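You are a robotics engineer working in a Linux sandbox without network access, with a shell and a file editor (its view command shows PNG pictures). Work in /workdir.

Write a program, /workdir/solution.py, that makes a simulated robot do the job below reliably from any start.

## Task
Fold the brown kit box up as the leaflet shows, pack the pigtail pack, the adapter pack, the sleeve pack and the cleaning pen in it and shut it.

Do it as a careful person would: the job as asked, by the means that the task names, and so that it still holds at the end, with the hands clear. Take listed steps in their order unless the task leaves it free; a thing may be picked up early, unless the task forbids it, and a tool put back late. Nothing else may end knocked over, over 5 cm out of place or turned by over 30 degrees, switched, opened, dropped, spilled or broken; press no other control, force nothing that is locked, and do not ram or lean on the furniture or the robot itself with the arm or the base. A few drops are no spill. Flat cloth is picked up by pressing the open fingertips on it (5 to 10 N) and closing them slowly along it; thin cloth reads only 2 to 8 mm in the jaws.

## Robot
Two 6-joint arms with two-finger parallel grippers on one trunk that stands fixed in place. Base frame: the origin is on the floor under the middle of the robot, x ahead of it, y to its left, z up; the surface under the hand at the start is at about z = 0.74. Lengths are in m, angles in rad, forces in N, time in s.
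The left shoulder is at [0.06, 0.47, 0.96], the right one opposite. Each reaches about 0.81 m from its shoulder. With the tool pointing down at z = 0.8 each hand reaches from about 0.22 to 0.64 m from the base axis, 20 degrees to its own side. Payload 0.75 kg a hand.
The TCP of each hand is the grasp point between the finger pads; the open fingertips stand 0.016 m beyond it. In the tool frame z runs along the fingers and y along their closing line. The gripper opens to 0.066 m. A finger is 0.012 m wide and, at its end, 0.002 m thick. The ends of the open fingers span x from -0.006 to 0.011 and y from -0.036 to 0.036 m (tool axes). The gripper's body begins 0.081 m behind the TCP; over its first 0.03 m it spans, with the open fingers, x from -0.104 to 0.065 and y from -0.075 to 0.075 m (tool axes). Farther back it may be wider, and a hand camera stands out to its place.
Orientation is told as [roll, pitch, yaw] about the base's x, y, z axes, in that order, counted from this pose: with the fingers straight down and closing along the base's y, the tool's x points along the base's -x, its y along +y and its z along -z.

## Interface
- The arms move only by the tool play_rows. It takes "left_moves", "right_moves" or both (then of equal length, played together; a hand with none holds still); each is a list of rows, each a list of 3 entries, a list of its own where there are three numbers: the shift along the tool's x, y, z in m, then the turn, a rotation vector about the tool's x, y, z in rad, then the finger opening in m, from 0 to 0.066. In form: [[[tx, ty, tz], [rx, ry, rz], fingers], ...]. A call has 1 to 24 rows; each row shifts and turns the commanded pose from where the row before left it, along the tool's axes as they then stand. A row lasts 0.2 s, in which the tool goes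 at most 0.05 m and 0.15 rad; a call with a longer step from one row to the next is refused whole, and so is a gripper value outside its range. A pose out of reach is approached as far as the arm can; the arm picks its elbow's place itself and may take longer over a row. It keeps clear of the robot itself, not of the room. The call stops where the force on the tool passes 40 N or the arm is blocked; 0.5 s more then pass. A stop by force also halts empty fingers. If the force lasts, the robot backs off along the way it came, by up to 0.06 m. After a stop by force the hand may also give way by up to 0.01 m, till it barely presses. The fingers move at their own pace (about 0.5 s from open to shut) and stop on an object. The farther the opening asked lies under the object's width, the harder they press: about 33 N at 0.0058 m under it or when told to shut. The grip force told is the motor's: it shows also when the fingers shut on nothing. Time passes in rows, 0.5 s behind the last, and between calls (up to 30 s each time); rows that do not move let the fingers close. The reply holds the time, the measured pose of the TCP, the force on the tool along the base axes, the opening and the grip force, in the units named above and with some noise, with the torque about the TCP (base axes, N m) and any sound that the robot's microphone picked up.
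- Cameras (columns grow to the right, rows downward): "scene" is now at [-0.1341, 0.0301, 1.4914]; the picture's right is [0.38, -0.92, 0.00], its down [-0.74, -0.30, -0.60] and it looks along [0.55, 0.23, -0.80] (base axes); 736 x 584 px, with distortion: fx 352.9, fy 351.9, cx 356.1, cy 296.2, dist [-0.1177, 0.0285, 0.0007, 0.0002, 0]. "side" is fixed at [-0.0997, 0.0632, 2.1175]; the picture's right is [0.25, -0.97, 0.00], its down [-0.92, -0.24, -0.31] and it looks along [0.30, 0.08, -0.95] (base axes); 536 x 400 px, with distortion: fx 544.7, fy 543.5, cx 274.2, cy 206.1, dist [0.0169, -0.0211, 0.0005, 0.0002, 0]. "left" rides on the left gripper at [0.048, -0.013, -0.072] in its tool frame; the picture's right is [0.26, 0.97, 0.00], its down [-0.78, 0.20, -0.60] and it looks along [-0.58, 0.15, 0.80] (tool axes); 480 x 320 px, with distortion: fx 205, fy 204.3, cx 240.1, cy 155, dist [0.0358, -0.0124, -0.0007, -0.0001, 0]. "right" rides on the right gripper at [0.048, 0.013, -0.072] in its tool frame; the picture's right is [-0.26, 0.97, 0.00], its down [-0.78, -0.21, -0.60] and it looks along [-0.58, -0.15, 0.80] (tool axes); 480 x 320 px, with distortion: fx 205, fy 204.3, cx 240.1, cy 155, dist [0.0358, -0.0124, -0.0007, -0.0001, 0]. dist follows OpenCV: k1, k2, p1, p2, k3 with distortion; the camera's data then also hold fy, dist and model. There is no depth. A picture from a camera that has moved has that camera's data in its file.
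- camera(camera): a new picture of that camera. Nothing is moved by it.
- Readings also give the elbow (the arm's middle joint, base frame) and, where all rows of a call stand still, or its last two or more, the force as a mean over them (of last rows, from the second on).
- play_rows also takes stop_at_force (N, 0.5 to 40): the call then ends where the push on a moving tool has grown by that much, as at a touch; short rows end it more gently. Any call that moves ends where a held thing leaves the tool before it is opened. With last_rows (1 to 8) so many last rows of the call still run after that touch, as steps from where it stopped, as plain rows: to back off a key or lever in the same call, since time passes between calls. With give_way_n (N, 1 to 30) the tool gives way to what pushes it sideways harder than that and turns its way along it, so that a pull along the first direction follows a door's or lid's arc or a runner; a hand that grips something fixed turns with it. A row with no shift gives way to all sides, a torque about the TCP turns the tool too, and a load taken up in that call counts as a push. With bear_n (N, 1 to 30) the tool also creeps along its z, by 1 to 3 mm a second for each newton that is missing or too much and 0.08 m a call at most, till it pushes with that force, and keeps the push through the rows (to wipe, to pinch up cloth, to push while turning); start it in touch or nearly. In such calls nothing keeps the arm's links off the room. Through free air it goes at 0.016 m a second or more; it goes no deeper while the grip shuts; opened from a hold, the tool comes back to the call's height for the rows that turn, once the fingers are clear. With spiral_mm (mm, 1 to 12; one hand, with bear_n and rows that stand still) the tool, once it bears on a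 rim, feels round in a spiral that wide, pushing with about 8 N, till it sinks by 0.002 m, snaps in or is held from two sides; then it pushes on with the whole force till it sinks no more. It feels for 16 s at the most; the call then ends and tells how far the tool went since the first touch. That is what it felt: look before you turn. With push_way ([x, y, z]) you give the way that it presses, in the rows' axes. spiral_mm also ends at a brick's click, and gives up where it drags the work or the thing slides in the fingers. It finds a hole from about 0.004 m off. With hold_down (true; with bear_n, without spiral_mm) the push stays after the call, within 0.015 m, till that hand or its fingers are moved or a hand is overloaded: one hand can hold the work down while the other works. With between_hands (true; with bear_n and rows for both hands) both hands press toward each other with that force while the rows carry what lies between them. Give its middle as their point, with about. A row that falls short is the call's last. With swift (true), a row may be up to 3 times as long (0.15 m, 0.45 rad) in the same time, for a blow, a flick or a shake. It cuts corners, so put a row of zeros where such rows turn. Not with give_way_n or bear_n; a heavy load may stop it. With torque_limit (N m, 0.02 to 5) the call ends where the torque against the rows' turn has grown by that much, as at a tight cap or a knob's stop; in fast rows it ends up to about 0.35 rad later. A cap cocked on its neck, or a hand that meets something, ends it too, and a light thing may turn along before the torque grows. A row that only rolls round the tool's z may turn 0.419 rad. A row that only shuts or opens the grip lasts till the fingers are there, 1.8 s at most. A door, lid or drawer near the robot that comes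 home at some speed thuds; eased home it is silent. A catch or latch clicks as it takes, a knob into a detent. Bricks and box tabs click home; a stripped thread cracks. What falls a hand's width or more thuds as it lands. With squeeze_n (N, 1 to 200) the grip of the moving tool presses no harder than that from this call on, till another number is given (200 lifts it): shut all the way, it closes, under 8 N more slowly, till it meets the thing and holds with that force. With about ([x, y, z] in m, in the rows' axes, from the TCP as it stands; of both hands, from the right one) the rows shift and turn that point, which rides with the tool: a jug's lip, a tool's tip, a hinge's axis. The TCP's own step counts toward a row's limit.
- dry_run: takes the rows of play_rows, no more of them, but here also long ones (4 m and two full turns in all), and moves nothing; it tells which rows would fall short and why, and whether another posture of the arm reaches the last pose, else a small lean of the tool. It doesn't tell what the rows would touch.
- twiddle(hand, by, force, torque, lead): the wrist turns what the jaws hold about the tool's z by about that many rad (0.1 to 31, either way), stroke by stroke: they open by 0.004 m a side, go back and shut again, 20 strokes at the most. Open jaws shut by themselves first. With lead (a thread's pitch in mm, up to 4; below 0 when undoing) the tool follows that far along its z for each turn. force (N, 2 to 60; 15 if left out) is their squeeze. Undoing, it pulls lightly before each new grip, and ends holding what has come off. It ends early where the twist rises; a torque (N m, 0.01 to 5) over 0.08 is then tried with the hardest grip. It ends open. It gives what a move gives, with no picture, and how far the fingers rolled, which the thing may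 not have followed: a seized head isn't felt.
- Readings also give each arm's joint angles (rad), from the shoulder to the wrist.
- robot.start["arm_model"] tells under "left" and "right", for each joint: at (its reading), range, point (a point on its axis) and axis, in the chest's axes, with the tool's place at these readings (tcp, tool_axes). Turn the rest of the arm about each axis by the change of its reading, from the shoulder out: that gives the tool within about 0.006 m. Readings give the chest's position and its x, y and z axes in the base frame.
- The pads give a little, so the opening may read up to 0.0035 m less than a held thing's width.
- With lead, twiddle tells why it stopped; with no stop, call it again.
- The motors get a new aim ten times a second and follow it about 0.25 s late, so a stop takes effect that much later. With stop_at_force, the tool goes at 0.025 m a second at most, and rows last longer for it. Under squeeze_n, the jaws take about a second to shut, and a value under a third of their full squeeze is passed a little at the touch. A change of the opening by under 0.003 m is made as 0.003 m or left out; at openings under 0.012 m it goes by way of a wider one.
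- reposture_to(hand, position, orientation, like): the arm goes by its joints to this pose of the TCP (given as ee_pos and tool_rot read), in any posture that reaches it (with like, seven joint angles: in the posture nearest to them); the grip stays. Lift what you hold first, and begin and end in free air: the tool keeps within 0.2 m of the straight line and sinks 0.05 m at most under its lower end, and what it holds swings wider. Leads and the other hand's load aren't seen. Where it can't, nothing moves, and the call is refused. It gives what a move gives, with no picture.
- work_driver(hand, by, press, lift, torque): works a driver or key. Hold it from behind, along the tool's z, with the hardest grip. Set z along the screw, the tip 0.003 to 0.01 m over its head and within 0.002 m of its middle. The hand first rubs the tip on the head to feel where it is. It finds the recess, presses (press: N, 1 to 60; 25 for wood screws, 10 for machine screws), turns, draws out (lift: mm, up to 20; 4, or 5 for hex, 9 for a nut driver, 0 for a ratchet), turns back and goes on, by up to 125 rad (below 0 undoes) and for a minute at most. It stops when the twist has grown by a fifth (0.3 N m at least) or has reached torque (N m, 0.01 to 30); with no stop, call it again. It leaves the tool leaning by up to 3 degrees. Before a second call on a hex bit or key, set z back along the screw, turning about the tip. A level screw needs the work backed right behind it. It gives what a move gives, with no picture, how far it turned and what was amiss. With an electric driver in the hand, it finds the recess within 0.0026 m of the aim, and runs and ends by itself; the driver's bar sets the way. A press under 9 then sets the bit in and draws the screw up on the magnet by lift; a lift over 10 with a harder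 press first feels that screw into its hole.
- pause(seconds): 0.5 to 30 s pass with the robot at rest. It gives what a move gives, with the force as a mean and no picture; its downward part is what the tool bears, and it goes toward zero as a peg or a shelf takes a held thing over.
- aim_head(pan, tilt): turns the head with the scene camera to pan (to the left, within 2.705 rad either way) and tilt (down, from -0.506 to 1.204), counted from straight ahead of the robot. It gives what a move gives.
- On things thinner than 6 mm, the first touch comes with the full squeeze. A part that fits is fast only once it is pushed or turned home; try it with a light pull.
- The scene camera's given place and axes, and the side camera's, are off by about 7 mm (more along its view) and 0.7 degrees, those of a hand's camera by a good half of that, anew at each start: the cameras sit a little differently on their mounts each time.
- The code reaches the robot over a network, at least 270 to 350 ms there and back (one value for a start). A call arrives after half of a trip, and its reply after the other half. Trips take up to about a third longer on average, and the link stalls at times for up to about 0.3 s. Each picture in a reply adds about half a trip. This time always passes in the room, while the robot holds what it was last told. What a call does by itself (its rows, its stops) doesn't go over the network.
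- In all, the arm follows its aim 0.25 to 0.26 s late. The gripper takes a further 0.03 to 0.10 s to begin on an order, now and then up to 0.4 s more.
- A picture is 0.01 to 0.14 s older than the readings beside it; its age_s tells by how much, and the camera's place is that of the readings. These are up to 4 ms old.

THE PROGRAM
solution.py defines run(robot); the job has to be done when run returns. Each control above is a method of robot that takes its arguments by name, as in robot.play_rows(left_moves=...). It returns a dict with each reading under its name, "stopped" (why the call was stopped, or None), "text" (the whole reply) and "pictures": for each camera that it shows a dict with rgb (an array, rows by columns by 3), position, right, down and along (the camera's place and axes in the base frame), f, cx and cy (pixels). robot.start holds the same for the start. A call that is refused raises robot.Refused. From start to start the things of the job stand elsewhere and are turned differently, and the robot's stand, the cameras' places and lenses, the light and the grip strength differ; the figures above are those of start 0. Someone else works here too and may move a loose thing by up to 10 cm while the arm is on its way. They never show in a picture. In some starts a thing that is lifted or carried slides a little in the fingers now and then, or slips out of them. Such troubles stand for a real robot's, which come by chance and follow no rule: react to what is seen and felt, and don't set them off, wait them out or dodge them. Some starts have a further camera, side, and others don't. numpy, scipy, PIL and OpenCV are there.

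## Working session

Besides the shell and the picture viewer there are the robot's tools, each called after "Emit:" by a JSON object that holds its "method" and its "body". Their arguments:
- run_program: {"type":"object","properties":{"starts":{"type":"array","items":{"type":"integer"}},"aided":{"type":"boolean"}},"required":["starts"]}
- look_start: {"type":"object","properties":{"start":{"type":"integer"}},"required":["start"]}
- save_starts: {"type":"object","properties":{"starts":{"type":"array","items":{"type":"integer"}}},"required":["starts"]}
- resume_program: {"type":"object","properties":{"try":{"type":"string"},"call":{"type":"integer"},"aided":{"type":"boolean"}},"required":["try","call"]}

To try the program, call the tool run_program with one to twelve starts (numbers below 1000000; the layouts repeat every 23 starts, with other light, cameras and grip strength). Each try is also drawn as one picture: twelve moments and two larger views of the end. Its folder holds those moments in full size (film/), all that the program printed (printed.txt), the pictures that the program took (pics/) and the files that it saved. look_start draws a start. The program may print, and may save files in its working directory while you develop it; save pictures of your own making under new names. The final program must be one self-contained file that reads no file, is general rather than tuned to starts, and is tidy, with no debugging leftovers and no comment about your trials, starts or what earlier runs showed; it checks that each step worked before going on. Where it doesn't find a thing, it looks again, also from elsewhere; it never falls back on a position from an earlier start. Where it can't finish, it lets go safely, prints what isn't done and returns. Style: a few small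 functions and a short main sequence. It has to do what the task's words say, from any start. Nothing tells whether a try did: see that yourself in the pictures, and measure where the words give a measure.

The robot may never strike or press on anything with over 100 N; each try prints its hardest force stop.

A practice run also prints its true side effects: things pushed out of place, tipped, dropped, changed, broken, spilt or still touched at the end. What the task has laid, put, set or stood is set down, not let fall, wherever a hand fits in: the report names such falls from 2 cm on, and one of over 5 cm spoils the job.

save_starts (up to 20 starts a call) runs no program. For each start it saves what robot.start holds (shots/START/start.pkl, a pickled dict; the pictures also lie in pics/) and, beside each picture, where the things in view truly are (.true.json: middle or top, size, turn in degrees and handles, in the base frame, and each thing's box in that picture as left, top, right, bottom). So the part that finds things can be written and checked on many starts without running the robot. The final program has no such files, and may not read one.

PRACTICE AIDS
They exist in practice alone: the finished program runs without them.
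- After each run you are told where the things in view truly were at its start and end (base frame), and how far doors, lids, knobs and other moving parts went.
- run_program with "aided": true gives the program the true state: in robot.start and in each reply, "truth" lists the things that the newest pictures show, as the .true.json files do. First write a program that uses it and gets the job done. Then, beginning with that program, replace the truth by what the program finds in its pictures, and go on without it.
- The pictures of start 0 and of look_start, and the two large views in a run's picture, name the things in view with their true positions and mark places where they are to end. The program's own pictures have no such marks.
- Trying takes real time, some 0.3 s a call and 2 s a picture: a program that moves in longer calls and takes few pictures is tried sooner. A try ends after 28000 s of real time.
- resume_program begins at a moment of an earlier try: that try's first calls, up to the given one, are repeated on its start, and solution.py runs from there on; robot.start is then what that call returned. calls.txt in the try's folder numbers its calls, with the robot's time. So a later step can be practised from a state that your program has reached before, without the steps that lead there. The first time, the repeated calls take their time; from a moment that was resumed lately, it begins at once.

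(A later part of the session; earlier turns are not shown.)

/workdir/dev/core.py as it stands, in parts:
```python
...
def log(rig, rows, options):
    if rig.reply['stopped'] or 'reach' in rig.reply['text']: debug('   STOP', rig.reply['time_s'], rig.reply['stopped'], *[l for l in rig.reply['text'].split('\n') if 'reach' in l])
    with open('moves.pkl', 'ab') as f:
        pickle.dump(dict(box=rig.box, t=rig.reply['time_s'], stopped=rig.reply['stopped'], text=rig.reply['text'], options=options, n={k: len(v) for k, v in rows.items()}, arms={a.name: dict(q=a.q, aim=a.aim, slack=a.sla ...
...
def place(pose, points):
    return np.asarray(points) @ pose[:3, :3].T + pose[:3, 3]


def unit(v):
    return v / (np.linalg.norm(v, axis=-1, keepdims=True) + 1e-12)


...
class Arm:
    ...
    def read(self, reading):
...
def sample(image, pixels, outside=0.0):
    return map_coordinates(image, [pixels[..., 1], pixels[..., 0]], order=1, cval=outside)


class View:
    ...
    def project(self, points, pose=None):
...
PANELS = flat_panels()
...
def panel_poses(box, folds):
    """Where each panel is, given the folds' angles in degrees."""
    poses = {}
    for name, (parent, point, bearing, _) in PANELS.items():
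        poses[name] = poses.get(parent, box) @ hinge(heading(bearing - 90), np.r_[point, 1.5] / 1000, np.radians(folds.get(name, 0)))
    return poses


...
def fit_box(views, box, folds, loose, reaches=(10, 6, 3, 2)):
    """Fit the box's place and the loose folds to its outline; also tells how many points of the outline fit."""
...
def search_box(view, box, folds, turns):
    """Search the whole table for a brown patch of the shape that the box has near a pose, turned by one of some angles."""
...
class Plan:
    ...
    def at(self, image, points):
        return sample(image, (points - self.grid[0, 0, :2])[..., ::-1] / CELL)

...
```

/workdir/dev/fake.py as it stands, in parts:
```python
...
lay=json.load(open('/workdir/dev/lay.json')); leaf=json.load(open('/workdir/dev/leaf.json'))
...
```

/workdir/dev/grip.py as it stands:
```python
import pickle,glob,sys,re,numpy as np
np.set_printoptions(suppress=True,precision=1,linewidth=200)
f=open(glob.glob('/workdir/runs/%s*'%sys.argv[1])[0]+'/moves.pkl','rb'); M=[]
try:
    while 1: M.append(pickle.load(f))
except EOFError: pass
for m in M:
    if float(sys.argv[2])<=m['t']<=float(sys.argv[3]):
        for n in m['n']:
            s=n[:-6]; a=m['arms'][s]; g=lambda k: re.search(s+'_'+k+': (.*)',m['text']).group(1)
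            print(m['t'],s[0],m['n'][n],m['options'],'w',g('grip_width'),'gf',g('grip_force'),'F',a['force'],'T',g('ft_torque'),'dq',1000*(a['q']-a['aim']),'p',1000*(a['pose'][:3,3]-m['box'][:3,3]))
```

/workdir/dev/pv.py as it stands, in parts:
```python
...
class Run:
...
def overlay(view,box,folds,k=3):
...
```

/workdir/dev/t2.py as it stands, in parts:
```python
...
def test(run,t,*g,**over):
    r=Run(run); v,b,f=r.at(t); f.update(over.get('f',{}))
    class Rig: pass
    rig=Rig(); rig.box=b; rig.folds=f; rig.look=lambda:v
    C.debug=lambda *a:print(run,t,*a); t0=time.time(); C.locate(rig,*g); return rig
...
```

```bash
cd /workdir; cat dev/t2.py; sed -n 1,60p dev/pv.py; grep -n "set \[" runs/{098,101,102}*/log.txt | grep -v "Ls=\|Rs=\|Fl=\|Lw=\|Rw=\|FW=[12]" | cut -c1-150
```

```text
from pv import *
import time
C.truth_box=lambda r:''
def test(run,t,*g,**over):
    r=Run(run); v,b,f=r.at(t); f.update(over.get('f',{}))
    class Rig: pass
    rig=Rig(); rig.box=b; rig.folds=f; rig.look=lambda:v
    C.debug=lambda *a:print(run,t,*a); t0=time.time(); C.locate(rig,*g); return rig
if __name__=='__main__':
  W=[{"wall top":a,"inner wall":5} for a in (0,30,60)]
  for run,t in (('101_start24',416),('101_start24',494),('101_start24',556),('101_start48',413),('098_start23',426),('098_start29',456),('101_start24',386),('101_start48',383)): test(run,t,*W)
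  for run,t in (('101_start48',997),('092',[m['t'] for m in Run('092').moves if m['rest']['folds'].get('lid')==67][0]-3)): test(run,t,{"lid":67,"flap":60},f={"back wall":90})
  S=[{"lid":a,"flap":b} for a,b in ((90,90),(70,60),(45,60),(20,60))]
  test('101_start48',1046,*S,f={"back wall":90}); test('101_start48',997,*S,f={"back wall":90})
"""saved scene pictures of a run, with the state that the program had then"""
import sys,glob,json,pickle,os,numpy as np,cv2
sys.path.insert(0,'/workdir/dev')
import core as C
C.debug=lambda *a:None
def recs(f):
    out=[]; f=open(f,'rb')
    try:
        while 1: out.append(pickle.load(f))
    except EOFError: return out
class Run:
    def __init__(s,run):
        s.d=glob.glob('/workdir/runs/%s*'%run)[0]
        times=[float(l.split()[1]) for l in open(s.d+'/calls.txt') if 'camera' in l]
        pics=[p for p in sorted(glob.glob(s.d+'/pics/*.png'),key=lambda p:int(os.path.basename(p).split('_')[0])) if '/000_' not in p]
        s.pics=list(zip(times[-len(pics):],pics)); s.moves=recs(s.d+'/moves.pkl')
        f=[f for f in glob.glob(s.d+'/*.pkl') if not f.endswith(('moves.pkl','looks.pkl','survey.pkl'))][0]
        s.rest=pickle.load(open(f,'rb'))['rest']
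    def at(s,t,cam='scene'):
        t,p=[(a,p) for a,p in s.pics if a>=t-.5 and cam in p][0]
        pic=json.load(open(p[:-4]+'.json')); pic['rgb']=cv2.imread(p)[...,::-1].copy()
        m=[m for m in s.moves if m['t']<=t][-1]
        return C.View(pic,C.camera_pose(pic)@s.rest['head_error']),m['box'],dict(m['rest']['folds'])
def overlay(view,box,folds,k=3):
    im=cv2.resize(view.rgb[...,::-1],None,fx=k,fy=k,interpolation=cv2.INTER_CUBIC); P=C.panel_poses(box,folds); al=[]
    for n,(c,_) in C.SLABS.items():
        p=(view.project(C.place(P[n],c[:len(c)//2]))+.5)*k; al.append(p); cv2.polylines(im,[p.astype(np.int32)],True,(255,255,0),1,cv2.LINE_AA)
    for n,m in C.match_outline(view,box,folds,2).items():
        for r in m: cv2.circle(im,tuple(((r[3:5]+.5)*k).astype(int)),2,(0,0,255),-1)
    al=np.vstack(al); x0,y0=np.maximum(al.min(0).astype(int)-50,0); x1,y1=al.max(0).astype(int)+50
    return im[y0:y1,x0:x1]
runs/098_start23/log.txt:100: 398 set [0.356 0.199 3] IW=4 WT=16 [65  1 14] [ 9  1 19] F [-2  0  3] w55.9 
runs/101_start24/log.txt:83: 386 set [0.363 0.190 -1] IW=5 WT=14 [68  4 14] [13  4 18] F [1 0 3] w55.7 
runs/101_start24/log.txt:108: 528 set [0.356 0.179 -2] WT=53 FW=-0 [67  5 12] [11  5 16] F [0 0 2] w55.7 
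runs/101_start48/log.txt:81: 383 set [0.361 0.193 1] IW=1 WT=16 [68  2 13] [12  2 18] F [-2  2  3] w55.7 
runs/102_start47/log.txt:81: 373 set [0.358 0.198 -1] IW=-0 WT=12 FW=-0 [67  3 13] [11  4 18] F [-1  1  2] w55.8 
runs/102_start49/log.txt:84: 406 set [0.351 0.198 1] IW=3 WT=14 [70  0  9] [14  0 13] F [ 3 -1  2] w55.9 
runs/102_start51/log.txt:84: 398 set [0.352 0.204 -1] IW=-1 WT=0 FW=0 [70  1  9] [14  1 13] F [-2  0  2] w56.1 
```

```bash
cd /workdir/dev; cat > t3.py <<'E'
from t2 import *
ims=[]
for run,t in (('098_start23',399),('101_start24',387),('101_start48',384),('102_start47',374),('102_start49',407),('102_start51',399),('098_start29',0)):
    r=Run(run)
    if t==0:
        print([l for l in open(r.d+'/log.txt') if ' set ' in l]); continue
    rig=test(run,t+1,{"wall top":0},{"wall top":15},f={"inner wall":0})
    v,b,f=r.at(t+1); ims.append(cv2.resize(overlay(v,rig.box,rig.folds,3),(660,480)))
cv2.imwrite('a.png',np.vstack([np.hstack(ims[:3]),np.hstack(ims[3:6])]))
E
python3 t3.py
```

```text
098_start23 400 located [0.36  0.193] 1.8 {'wall top': 18} [227, 227, 227, 227] 
101_start24 388 located [0.362 0.19 ] -1.3 {'wall top': 16} [250, 249, 250, 249] 
101_start48 385 located [0.361 0.194] 0.5 {'wall top': 12} [216, 216, 215, 215] 
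102_start47 375 located [0.355 0.197] -1.3 {'wall top': 10} [251, 250, 252, 253] 
102_start49 408 located [0.356 0.192] 1.6 {'wall top': 15} [217, 217, 218, 218] 
102_start51 400 located [0.357 0.201] -0.5 {'wall top': 1} [273, 273, 275, 273] 
[' 232 set [0.357 0.188 1] Rs=16 [63 -1 14] [ 7 -1 18] F [-2  0  3] w55.9 \n', ' 289 set [0.397 0.190 1] Ls=11 [ 5  2 19] [61  2 14] F [-2  1  3] w55.9 \n', ' 428 set [0.355 0.196 0] IW=0 WT=0 FW=1 [66  1 15] [11  1 20] F [-1  1  4] w55.9 \n']
```

View /workdir/dev/a.png

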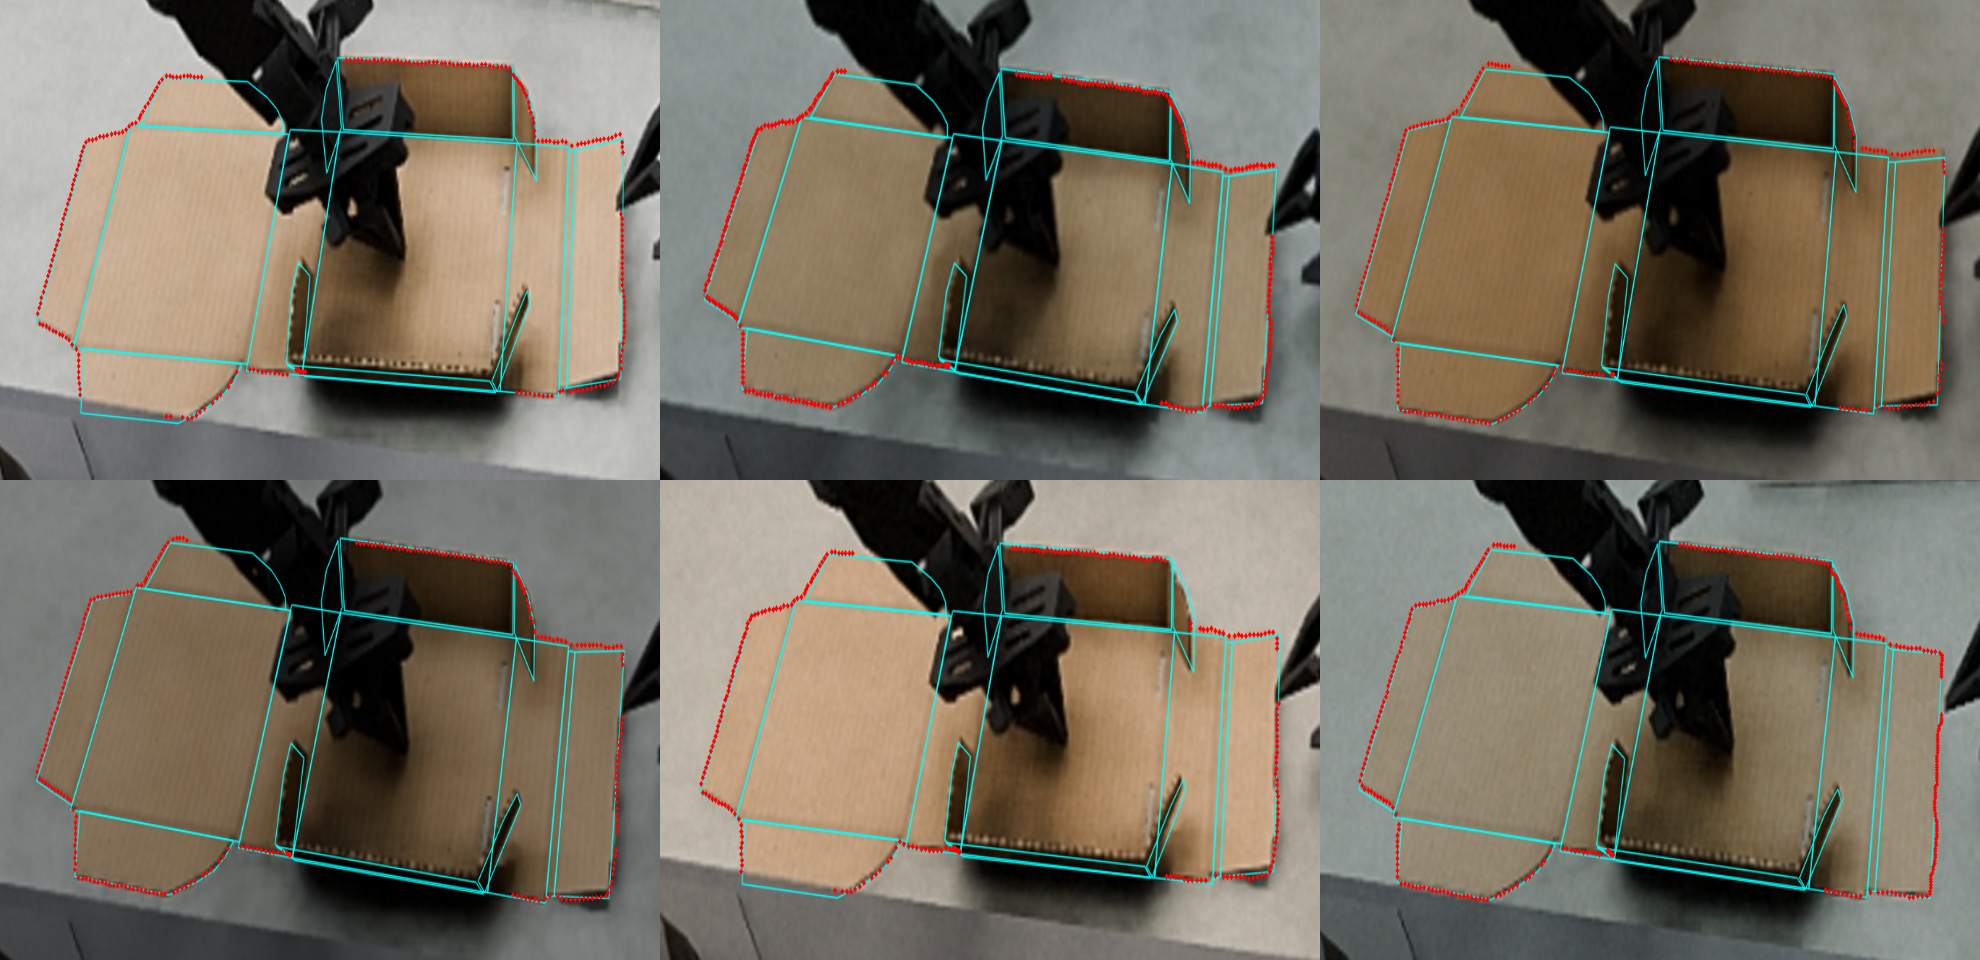

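```bash
cd /workdir; cat runs/102_start52/log.txt | sed -n '/clear_table/,$p' | cut -c1-200; grep camera runs/102_start52/calls.txt | tail -8; ls runs/102_start52/pics | grep png | sort -n | tail -6; cd dev; python3 - <<'E'
import cv2,glob,os,numpy as np
P=sorted(glob.glob('../runs/102_start52/pics/*.png'),key=lambda p:int(os.path.basename(p).split('_')[0]))[-4:]
ims=[cv2.resize(cv2.imread(p),(720,520)) for p in P]
cv2.imwrite('a.png',np.vstack([np.hstack(ims[:2]),np.hstack(ims[2:])]))
E
```

```text
===== clear_table
saved clear_table at time 60.1
station 0.345 0.195 [0.345 0.195] 0.0 0.062
   cle [(0.61, array([ 0.365, -0.128,  0.833]))]
   ada [(0.51, array([ 0.495, -0.006,  1.281]))]
   pig [(0.59, array([ 0.6  , -0.062, -0.633])), (0.59, array([ 0.601, -0.062, -0.633]))]
   sle [(0.61, array([ 0.241, -0.068, -1.261])), (0.01, array([ 0.414, -0.359,  0.045]))]
items {'cle': array([ 0.365, -0.128,  0.833]), 'ada': array([ 0.495, -0.006,  1.281]), 'pig': array([ 0.6  , -0.062, -0.633]), 'sle': array([ 0.241, -0.068, -1.261])}
blocking [(np.float64(-0.033), 'adapter pack'), (np.float64(-0.007), 'sleeve pack')] [('adapter pack', array([ 0.425, -0.165])), ('sleeve pack', array([ 0.425, -0.15 ]))]
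   cle []
   ada [(0.69, array([ 0.492, -0.   ,  1.321]))]
   pig [(0.81, array([ 0.6  , -0.058, -0.633]))]
   sle [(0.01, array([0.484, 0.138, 0.584]))]
  77 at item [0.318 0.203 25] [  2 -30   8] [ 2 32  8] F [-11   6   4] w62.1 
  82 gripped [0.318 0.203 25] [  4 -19   8] [ 4 22  8] F [-8  6  2] w40.8 
  88 put [0.318 0.203 25] [ -57 -402    8] [ -70 -364    8] F [-4 -2  6] w40.8 
   cle [(0.59, array([ 0.366, -0.129,  0.793])), (0.0, array([ 0.417, -0.162,  0.633]))]
   ada [(0.58, array([ 0.425, -0.17 ,  0.773]))]
   pig [(0.6, array([ 0.601, -0.062, -0.653])), (0.6, array([ 0.6  , -0.062, -0.653]))]
   sle [(0.61, array([ 0.241, -0.066, -1.261])), (0.0, array([ 0.397, -0.333,  1.571]))]
items {'cle': array([ 0.366, -0.129,  0.793]), 'ada': array([ 0.425, -0.17 ,  0.773]), 'pig': array([ 0.601, -0.062, -0.653]), 'sle': array([ 0.241, -0.066, -1.261])}
blocking [(np.float64(-0.009), 'sleeve pack')] [('sleeve pack', array([ 0.275, -0.135]))]
   cle []
   ada []
   pig []
   sle [(0.58, array([ 0.239, -0.069, -1.261])), (0.01, array([ 0.41 , -0.065,  0.604]))]
 107 at item [0.318 0.203 25] [-1 28  4] [ -1 -25  12] F [ 4 -4  3] w53.7 
 112 gripped [0.318 0.203 25] [-3  3  7] F [-1  1  2] w0.0 
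   cle [(0.58, array([ 0.365, -0.129,  0.753])), (0.0, array([ 0.417, -0.162,  0.653]))]
   ada [(0.58, array([ 0.424, -0.171,  0.793])), (0.29, array([ 0.396, -0.126, -1.072]))]
   pig [(0.6, array([ 0.6  , -0.062, -0.633])), (0.6, array([ 0.6  , -0.062, -0.633]))]
   sle [(0.0, array([ 0.391, -0.364,  0.942]))]
   cle [(0.75, array([ 0.362, -0.131,  0.922]))]
   ada []
   pig [(0.25, array([ 0.234, -0.337, -1.571])), (0.23, array([ 0.27 , -0.381,  1.511]))]
   sle [(0.19, array([ 0.189, -0.131, -1.361]))]
   cle [(0.77, array([ 0.361, -0.135,  0.842])), (0.0, array([ 0.422, -0.18 ,  0.873]))]
   ada [(0.6, array([ 0.414, -0.172,  0.793]))]
   pig [(0.34, array([ 0.225, -0.339, -1.591])), (0.25, array([ 0.264, -0.415,  1.471]))]
   sle [(0.27, array([ 0.188, -0.133, -1.341]))]
   cle [(0.39, array([ 0.365, -0.124,  0.882]))]
   ada []
   pig []
   sle []
FAILED the right hand does not reach [ 0.45 -0.1   0.96] ove({arm: poses}, step, wait):
           ~~~~~~~~~^^^^^^^^^^^^^^^^^^^^^^^^^^
  File "solution.py", line 345, in move
    plans = {arm: arm.plan(marks, step) for arm, marks in paths.items()}
                  ~~~~~~~~^^^^^^^^^^^^^
  File "solution.py", line 271, in plan
    leg = self.straight(q, last, mark, step) or [(joints, mark.push, mark.grip) for joints in self.swing(q, mark.pose)]
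                                                                                              ~~~~~~~~~~^^^^^^^^^^^^^^
  File "solution.py", line 300, in swing
    raise Failed(f"the {self.name} hand does not reach {pose[:3, 3].round(3)}")
<run_path>.Failed: the right hand does not reach [ 0.45 -0.1   0.96]

61 107.7 s camera
62 108.2 s camera
64 112.7 s camera
65 113.2 s camera
69 121.1 s camera
71 128.0 s camera
73 131.3 s camera
75 135.6 s camera
077_scene.png
078_right.png
083_scene.png
086_right.png
088_right.png
091_right.png
```

View /workdir/dev/a.png

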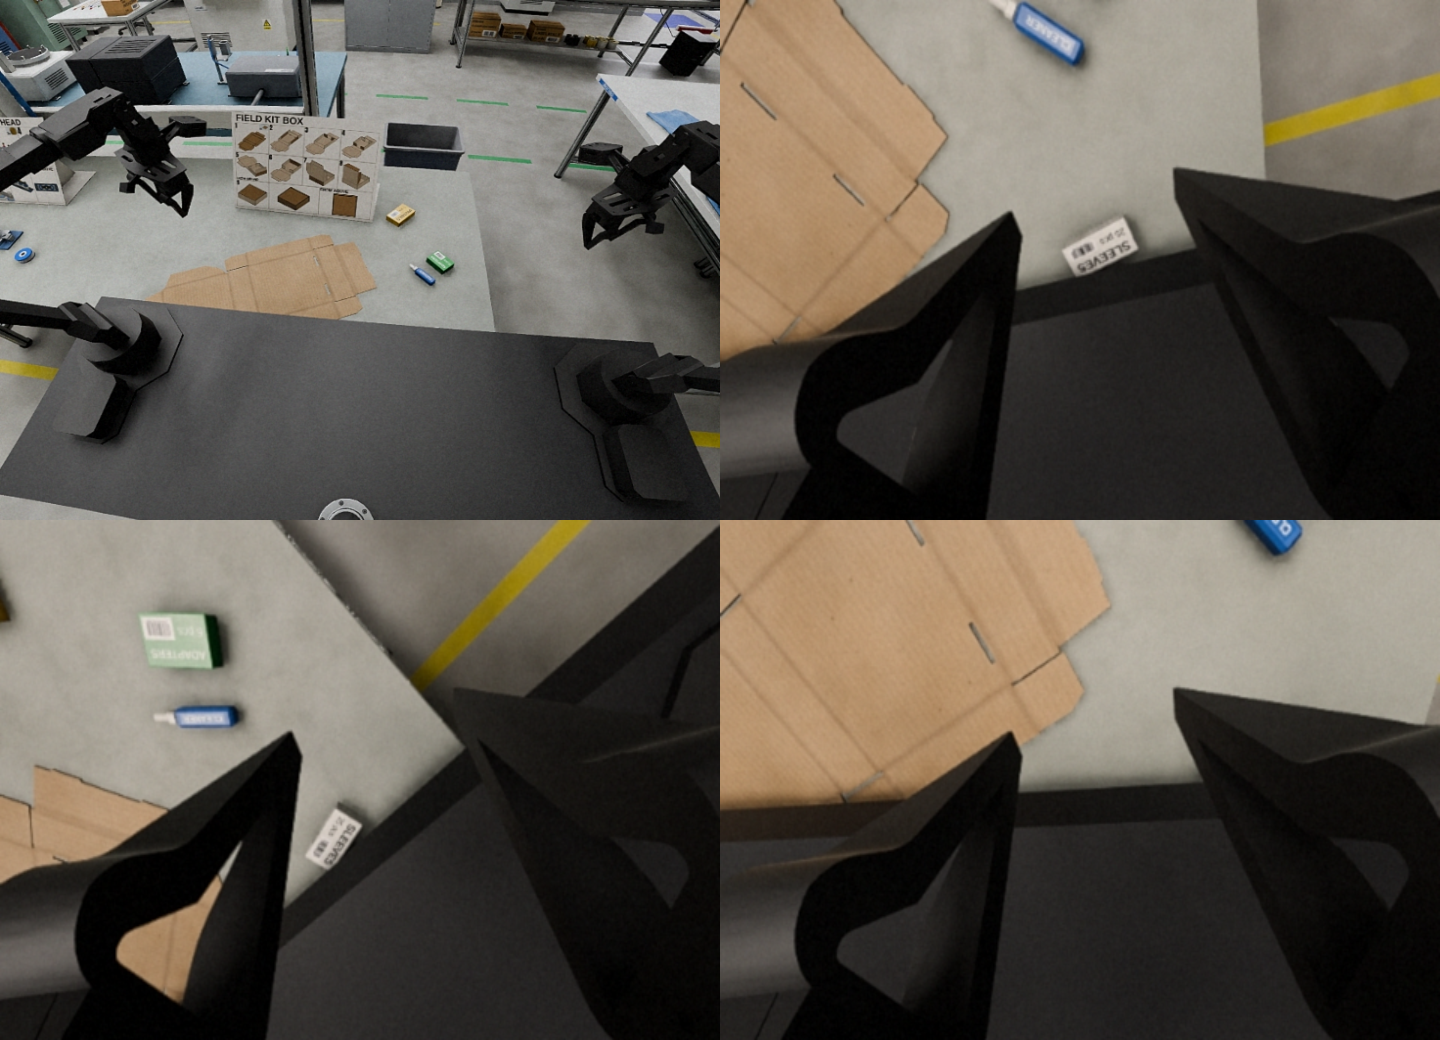

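```bash
cd /workdir; for r in 098_start23 098_start36 101_start24 101_start26 101_start48 102_start47 102_start49 102_start51; do echo -n "$r: "; for t in $(grep " ear \[" runs/$r/log.txt | awk '{print $1}'); do python3 dev/grip.py $r $((t-2)) $t | tail -1 | awk '{printf "w%s gf%s | ", $6, $8}'; done; echo; done; python3 - <<'E'
import json
L=json.load(open('dev/lay.json'))
print(type(L), list(L.items())[0] if isinstance(L,dict) else L[0])
E
cat dev/fake.py
```

```text
098_start23: w0.0459 gf0.0 | w0.041 gf0.1 | w0.0151 gf7.6 | 
098_start36: 
101_start24: w0.0461 gf0.0 | w0.0459 gf0.2 | w0.041 gf0.3 | w0.0412 gf0.2 | 
101_start26: w0.046 gf0.1 | w0.0127 gf0.6 | w0.013 gf0.5 | 
101_start48: w0.046 gf0.0 | w0.0409 gf0.5 | w0.0126 gf0.9 | 
102_start47: w0.0464 gf0.1 | w0.0464 gf0.1 | w0.0403 gf0.0 | w0.0115 gf2.7 | 
102_start49: w0.0466 gf0.1 | w0.0132 gf0.1 | w0.0118 gf0.9 | 
102_start51: w0.0465 gf0.1 | w0.0411 gf0.1 | w0.0111 gf1.0 | 
<class 'dict'> ('0', {'brown kit box': [0.378, 0.22, -21.0], 'pigtail pack': [0.481, -0.012, -12.0], 'adapter pack': [0.443, -0.103, 118.0], 'sleeve pack': [0.244, -0.035, -13.0], 'cleaning pen': [0.29, -0.108, 3.0]})
#!/usr/bin/env python3
"""fake.py layouts...: plan the whole job without a robot; tells the closest approach to joint limits, the other hand, the platform and the leaflet"""
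import sys,os,json,time,numpy as np
sys.path.insert(0,'/workdir/dev'); import u
os.makedirs('/tmp/fake',exist_ok=True); os.chdir('/tmp/fake')
G={'__name__':'s'}; exec(compile(open('/workdir/solution.py').read(),'solution.py','exec'),G)
V='-v' in sys.argv; rows=[0]; seen={}
def balls(arm,q,g):
    pose,axes,pts=arm.chain(q+arm.offset); h=g*500; s=1 if arm.name=='right' else -1
    B=[(0,k*(h+y),z,r) for k in(-1,1) for y,z,r in((2,14,3),(6,-2,7),(10,-18,11),(15,-36,16),(18,-58,20))]
    B+=[(x,y,-97,17) for y in(-60,-30,0,30,60) for x in(-12,12)]+[(-83,y,z,20) for y in(-5,5) for z in(-98,-108)]+[(-50,0,-110,15),(53,13*s,-78,14),(35,13*s,-95,10)]+[(0,0,z,34) for z in(-130,-165,-200)]
    B=np.array(B)/1000; P=G['place'](pose,B[:,:3]); w=G['place'](pose,(0,0,-.2))
    F=np.array([w+(pts[2]-w)*t for t in np.linspace(0,1,8)])
    return np.vstack([P,F]),np.r_[B[:,3],[.035]*8]
def where():
    f=sys._getframe(2); o=[]
    while f.f_code.co_name not in('run','<module>'): o.append(f.f_code.co_name+(':%d'%f.f_lineno if V else '')); f=f.f_back
    return '<'.join(n for n in o if n.split(':')[0] not in('go','work'))
def move(self,paths,step=0.035,wait=0,**o):
    plans={a:a.plan(m,step) for a,m in paths.items()}; n=max(map(len,plans.values())); worst=gap=plat=leaf=9
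    for k in range(n):
        for arm,plan in plans.items():
            arm.sq=o.get("squeeze_n",getattr(arm,"sq",200)); q,p,g=plan[min(k,len(plan)-1)]
            arm.row(q,p,g); c=arm.solve(arm.command,q)
            worst=min(worst,-1 if c is None else (np.ptp(arm.limits,axis=1)/2-np.abs(c-arm.limits.mean(1))).min())
            arm.q=arm.aim; arm.grip_force=5; arm.width=.056 if arm.grip==0 and getattr(arm,"sq",200)<10 else arm.grip
        if k%2 and k<n-1: continue
        (A,ra),(B,rb)=S=[balls(a,a.aim,a.width) for a in self.arms]
        gap=min(gap,(np.linalg.norm(A[:,None]-B,axis=2)-ra[:,None]-rb).min())
        for P,r in S:
            plat=min(plat,(np.hypot(np.maximum(P[:,0]-.16,0),np.maximum(P[:,2]-.83,0))-r).min())
            if self.leaflet is not None: leaf=min(leaf,(np.maximum(G['off_leaflet'](self,P)*.866,P[:,2]-1.0)-r).min())
    for tag,v,lim in(('LIMIT',worst,.005),('GAP',gap,.008),('PLATFORM',plat,.003),('LEAFLET',leaf,.003)):
        if v<lim: k=(tag,'+'.join(a.name[0] for a in plans),where()); seen[k]=min(seen.get(k,9),round(v,3))
    rows[0]+=n+wait+4; self.reply=dict(stopped=None,time_s=0,text=''); self.heard='click'
    return True
G['Rig'].move=move; G['Arm'].grip_force=5
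for n in ('save_rig','snap','things','check'): G[n]=lambda *a,**k:None
G['locate']=lambda rig,*g,**k:(g and rig.folds.update(g[-1] if 'wall top' in g[0] else g[0])) or 0
G['holds']=lambda *a:True
G['debug']=lambda *a:print(*a) if a[0] in('FAILED',) or V or a[0]=='station' and a[-1]<-.001 else None
lay=json.load(open('/workdir/dev/lay.json')); leaf=json.load(open('/workdir/dev/leaf.json'))
def look_for(rig,arm=None,only=None):
    f={n:p.copy() for n,p in world.items() if n not in rig.packed and only in(None,n)}; rig.items.update(f); return f
G['look_for']=look_for
carry,press=G['carry'],G['press']
def carry2(rig,name,targets):
    way=G['plan_carry'](rig,name,targets); ok=carry(rig,name,targets); p=way[3]@np.linalg.inv(way[2]); world[name]=np.r_[p[:2,3],G['yaw_of'](p)]; told.append(name[:3]+way[0].name[0].upper()); return ok
G['carry']=carry2
draw=G['draw_nearer']
def draw2(rig,name):
    G['snap']=lambda rig,tag,arm,*a:tag=='drawn' and world[name].__setitem__(slice(0,2),G['place'](arm.goal,(0,0,.017))[:2]); draw(rig,name); G['snap']=lambda *a:None; told.append('draw-'+name[:3])
G['draw_nearer']=draw2
for s in [a for a in sys.argv[1:] if a.isdigit()]:
    class Robot:
        start=u.start(int(s)); Refused=KeyError
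        def __getattr__(s,n): return lambda **k:{}
    rig=G['Rig'](Robot()); L=lay[s]; b=L['brown kit box']; rig.box=G['on_table'](b[0],b[1],np.radians(b[2])); rig.leaflet=G['on_table'](*leaf[s])
    world={n:np.array([p[0],p[1],np.radians(p[2])]) for n,p in L.items() if 'box' not in n}; rows[0]=0; seen={}; told=[]; t=time.time()
    G['park'](rig); seen={}
    try:
        for name,step in G['STEPS'][1:]: step(rig)
    except G['Failed'] as e: print('FAILED',name,e)
    print('layout',s,'about %d s'%(rows[0]*.2),*told,'(%.0f s)'%(time.time()-t))
    for k,v in seen.items(): print('   ',v,*k)
```

```bash
cd /workdir/dev; cat > t4.py <<'E'
from t2 import *
import re
EARS=["near front ear","far front ear","near back ear","far back ear"]
def stands(view,box,folds,name):
    light=np.log(view.colour.sum(2)+30)
    s=np.sign(C.PANELS[name][3][0]); best=(0,0)
    edge=np.array([(143*s[0],y*s[1],1.5) for y in range(105,128,2)])/1000
    for a in range(50,106,3):
        px=view.project(C.place(C.panel_poses(box,{**folds,name:a})[name],edge))
        across=C.unit(px[-1]-px[0])[::-1]*(1,-1)
        v=C.sample(light,px[:,None]+np.arange(-2,2.1,.5)[:,None]*across)
        best=max(best,(np.median(np.ptp(v,axis=1)),a))
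    return best
ims=[]
for run in ('098_start23','098_start29','101_start24','101_start26','101_start48','102_start47','102_start49','102_start51'):
    r=Run(run); log=open(r.d+'/log.txt').read()
    T=[int(t) for t in re.findall(r'(\d+) near side',log)+re.findall(r'(\d+) ears',log)]
    for t in T:
        v,b,f=r.at(t); rig=test(run,t) if 0 else None
        b,_,n=C.fit_box([v],C.search_box(v,b,f,range(-6,7,3)),f,[])
        print(run,t,n,[('%.2f %d'%stands(v,b,f,e)) for e in EARS])
        if t==T[-1]: ims.append(cv2.resize(overlay(v,b,f,3),(480,360)))
cv2.imwrite('a.png',np.vstack([np.hstack(ims[:4]),np.hstack(ims[4:8])]))
E
python3 t4.py
```

```text
098_start23 270 262 ['0.25 80', '0.49 65', '0.03 50', '0.12 95']
098_start23 366 300 ['0.67 65', '0.62 62', '0.67 92', '1.30 92']
098_start29 305 265 ['0.24 80', '0.66 62', '0.04 104', '0.15 95']
098_start29 398 342 ['0.97 68', '0.76 50', '1.02 92', '1.80 98']
101_start24 256 250 ['0.30 80', '0.32 68', '0.05 53', '0.16 95']
101_start24 354 326 ['1.16 68', '1.11 65', '0.92 95', '1.77 101']
101_start26 255 242 ['0.22 80', '0.34 62', '0.02 83', '0.14 95']
101_start26 350 305 ['1.00 62', '0.81 68', '1.01 92', '1.80 92']
101_start48 250 244 ['0.27 80', '0.43 59', '0.03 50', '0.14 95']
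101_start48 350 288 ['1.03 62', '1.11 68', '0.84 95', '1.74 98']
102_start47 246 266 ['0.27 80', '0.51 50', '0.03 50', '0.15 95']
102_start47 341 325 ['1.00 62', '0.86 65', '0.98 92', '1.50 95']
102_start49 274 242 ['0.22 83', '0.48 65', '0.04 104', '0.15 92']
102_start49 373 305 ['0.92 68', '0.89 77', '1.00 92', '1.62 98']
102_start51 268 262 ['0.17 80', '0.53 65', '0.03 50', '0.13 95']
102_start51 366 317 ['0.99 65', '0.64 65', '0.96 92', '1.90 95']
```

View /workdir/dev/a.png

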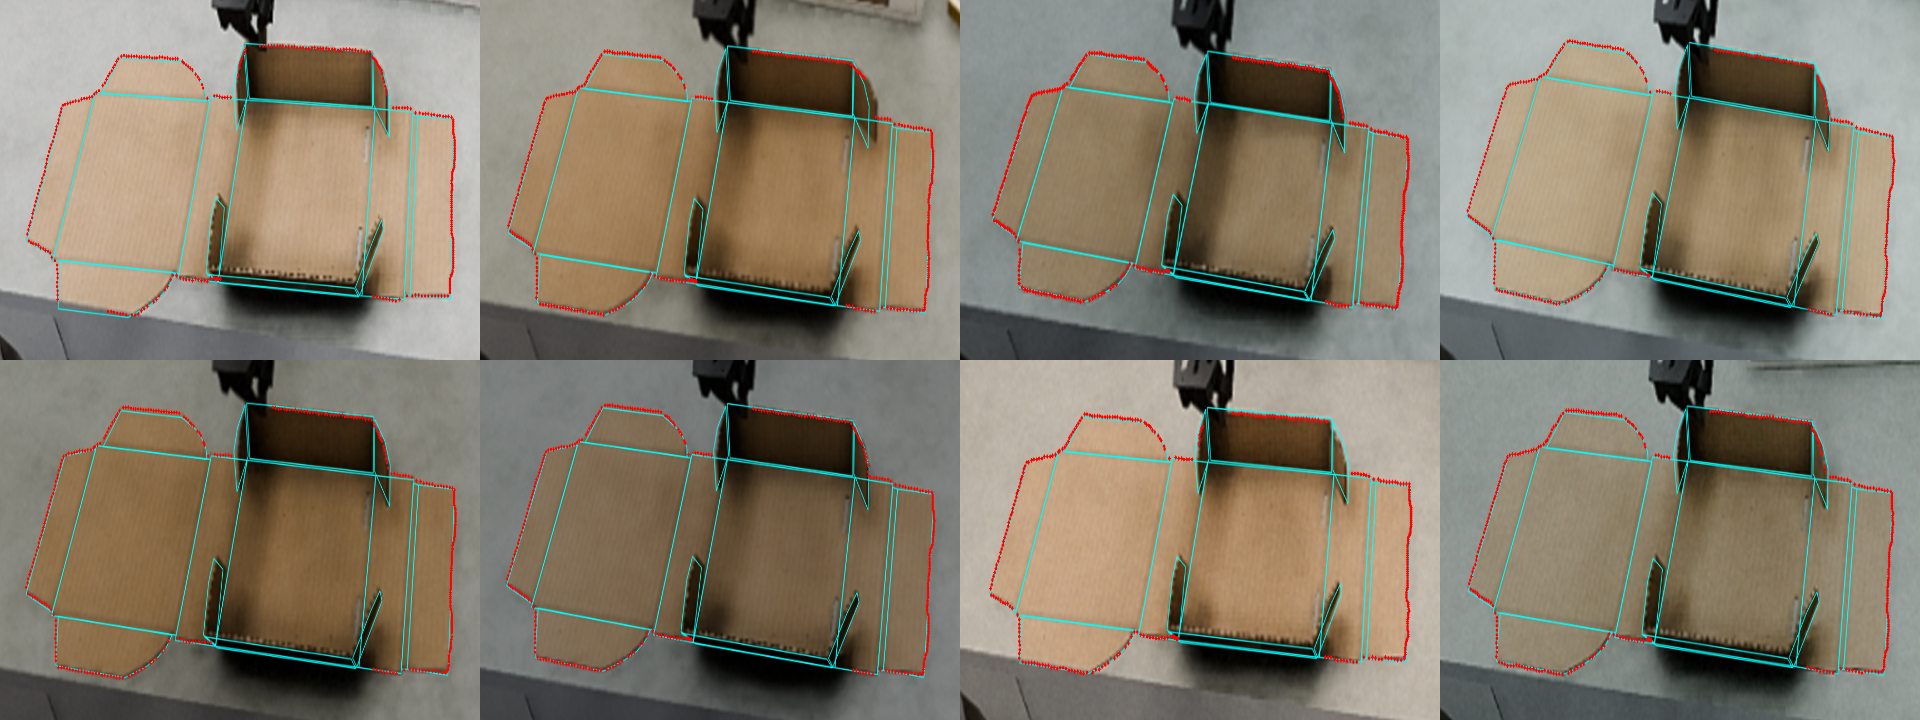

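```bash
cd /workdir/dev; python3 - <<'E'
s=open('t4.py').read()
a=s.index('def stands'); b=s.index('ims=[]')
s=s[:a]+'''def stands(view,box,folds,name):
    light=view.colour.sum(2)+15
    sg=np.sign(C.PANELS[name][3][0])
    end=np.array([(x*sg[0],y*sg[1],1.5) for x in range(102,131,7) for y in (132,140)])/1000
    card=np.median(C.sample(light,view.project(C.place(box,[(x,y,0) for x in(-.05,0,.05) for y in (-.17,0,.23)]))))
    return min((np.median(C.sample(light,view.project(C.place(C.panel_poses(box,{**folds,name:a})[name],end))))/card,a) for a in range(45,106,3))
'''+s[b:]
open('t4.py','w').write(s)
E
python3 t4.py
```

```text
098_start23 270 262 ['0.51 81', '0.17 69', '0.97 99', '0.53 45']
098_start23 366 300 ['0.38 63', '0.50 78', '0.41 93', '0.30 102']
098_start29 305 265 ['0.46 78', '0.16 72', '0.93 99', '0.52 45']
098_start29 398 342 ['0.31 66', '0.39 72', '0.29 90', '0.19 96']
101_start24 256 250 ['0.47 81', '0.17 69', '0.94 102', '0.52 45']
101_start24 354 326 ['0.38 66', '0.35 69', '0.28 99', '0.18 99']
101_start26 255 242 ['0.53 81', '0.17 75', '0.97 99', '0.59 45']
101_start26 350 305 ['0.33 60', '0.42 81', '0.31 93', '0.17 102']
101_start48 250 244 ['0.48 81', '0.16 66', '0.96 99', '0.51 45']
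101_start48 350 288 ['0.31 63', '0.36 78', '0.31 96', '0.19 102']
102_start47 246 266 ['0.55 81', '0.14 66', '0.95 99', '0.51 45']
102_start47 341 325 ['0.30 63', '0.40 75', '0.29 93', '0.19 99']
102_start49 274 242 ['0.56 84', '0.17 69', '0.97 99', '0.64 45']
102_start49 373 305 ['0.30 66', '0.44 78', '0.37 93', '0.19 105']
102_start51 268 262 ['0.53 81', '0.18 66', '0.99 99', '0.61 45']
102_start51 366 317 ['0.32 63', '0.46 72', '0.28 90', '0.16 99']
```

```bash
cd /workdir; cp -r src old/src_102; cd dev; python3 - <<'E'
from ed import *
import inspect; print(inspect.getsource(sub), inspect.getsource(cut))
E
python3 - <<'E'
import json,numpy as np
L=json.load(open('lay.json')); F=json.load(open('leaf.json'))
P=np.array([p[:2] for l in L.values() for n,p in l.items() if 'box' not in n]); print(P.min(0),P.max(0)); print(np.sort(P[:,0])[:10])
for k,v in L.items():
    if int(k)<23: print(k,v['brown kit box'],np.round(F[k],2))
E
```

```text
def sub(f,a,b):
    f='/workdir/src/'+f; s=open(f).read(); assert s.count(a)==1,(f,a,s.count(a)); open(f,'w').write(s.replace(a,b))
 def cut(f,a,b,new):
    f='/workdir/src/'+f; s=open(f).read(); i=s.index(a); j=s.index(b,i) if b else len(s); open(f,'w').write(s[:i]+new+s[j:])

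[ 0.206 -0.344] [0.635 0.156]
[0.206 0.225 0.23  0.232 0.235 0.237 0.238 0.24  0.241 0.244]
0 [0.378, 0.22, -21.0] [0.59 0.14 0.02]
1 [0.419, 0.138, -15.0] [ 0.69  0.17 -0.06]
2 [0.36, 0.152, 7.0] [0.64 0.12 0.33]
3 [0.367, 0.068, 31.0] [ 0.69  0.15 -0.18]
4 [0.272, 0.097, 32.0] [0.38 0.34 0.96]
5 [0.323, 0.05, -24.0] [ 0.61 -0.01  0.18]
6 [0.318, 0.203, 25.0] [ 0.61  0.22 -0.18]
7 [0.398, 0.134, 4.0] [ 0.65  0.24 -0.12]
8 [0.283, 0.143, 4.0] [ 0.6   0.09 -0.22]
9 [0.345, 0.05, 16.0] [0.59 0.13 0.1 ]
10 [0.395, 0.222, 4.0] [0.68 0.21 0.02]
11 [0.401, 0.119, -13.0] [0.66 0.18 0.  ]
12 [0.375, 0.16, 11.0] [0.53 0.15 0.06]
13 [0.249, 0.192, -2.0] [0.56 0.12 0.02]
14 [0.359, 0.162, 22.0] [0.56 0.23 0.14]
15 [0.378, 0.188, 29.0] [0.62 0.22 0.08]
16 [0.315, 0.001, 33.0] [0.56 0.12 0.1 ]
17 [0.394, 0.193, 7.0] [0.6  0.25 0.1 ]
18 [0.326, 0.26, -12.0] [0.6  0.27 0.34]
19 [0.372, 0.156, 9.0] [ 0.66  0.27 -0.08]
20 [0.302, 0.184, 17.0] [ 0.55  0.27 -0.15]
21 [0.351, 0.104, 30.0] [0.55 0.21 0.18]
22 [0.314, 0.131, -14.0] [ 0.55  0.35 -0.02]
```

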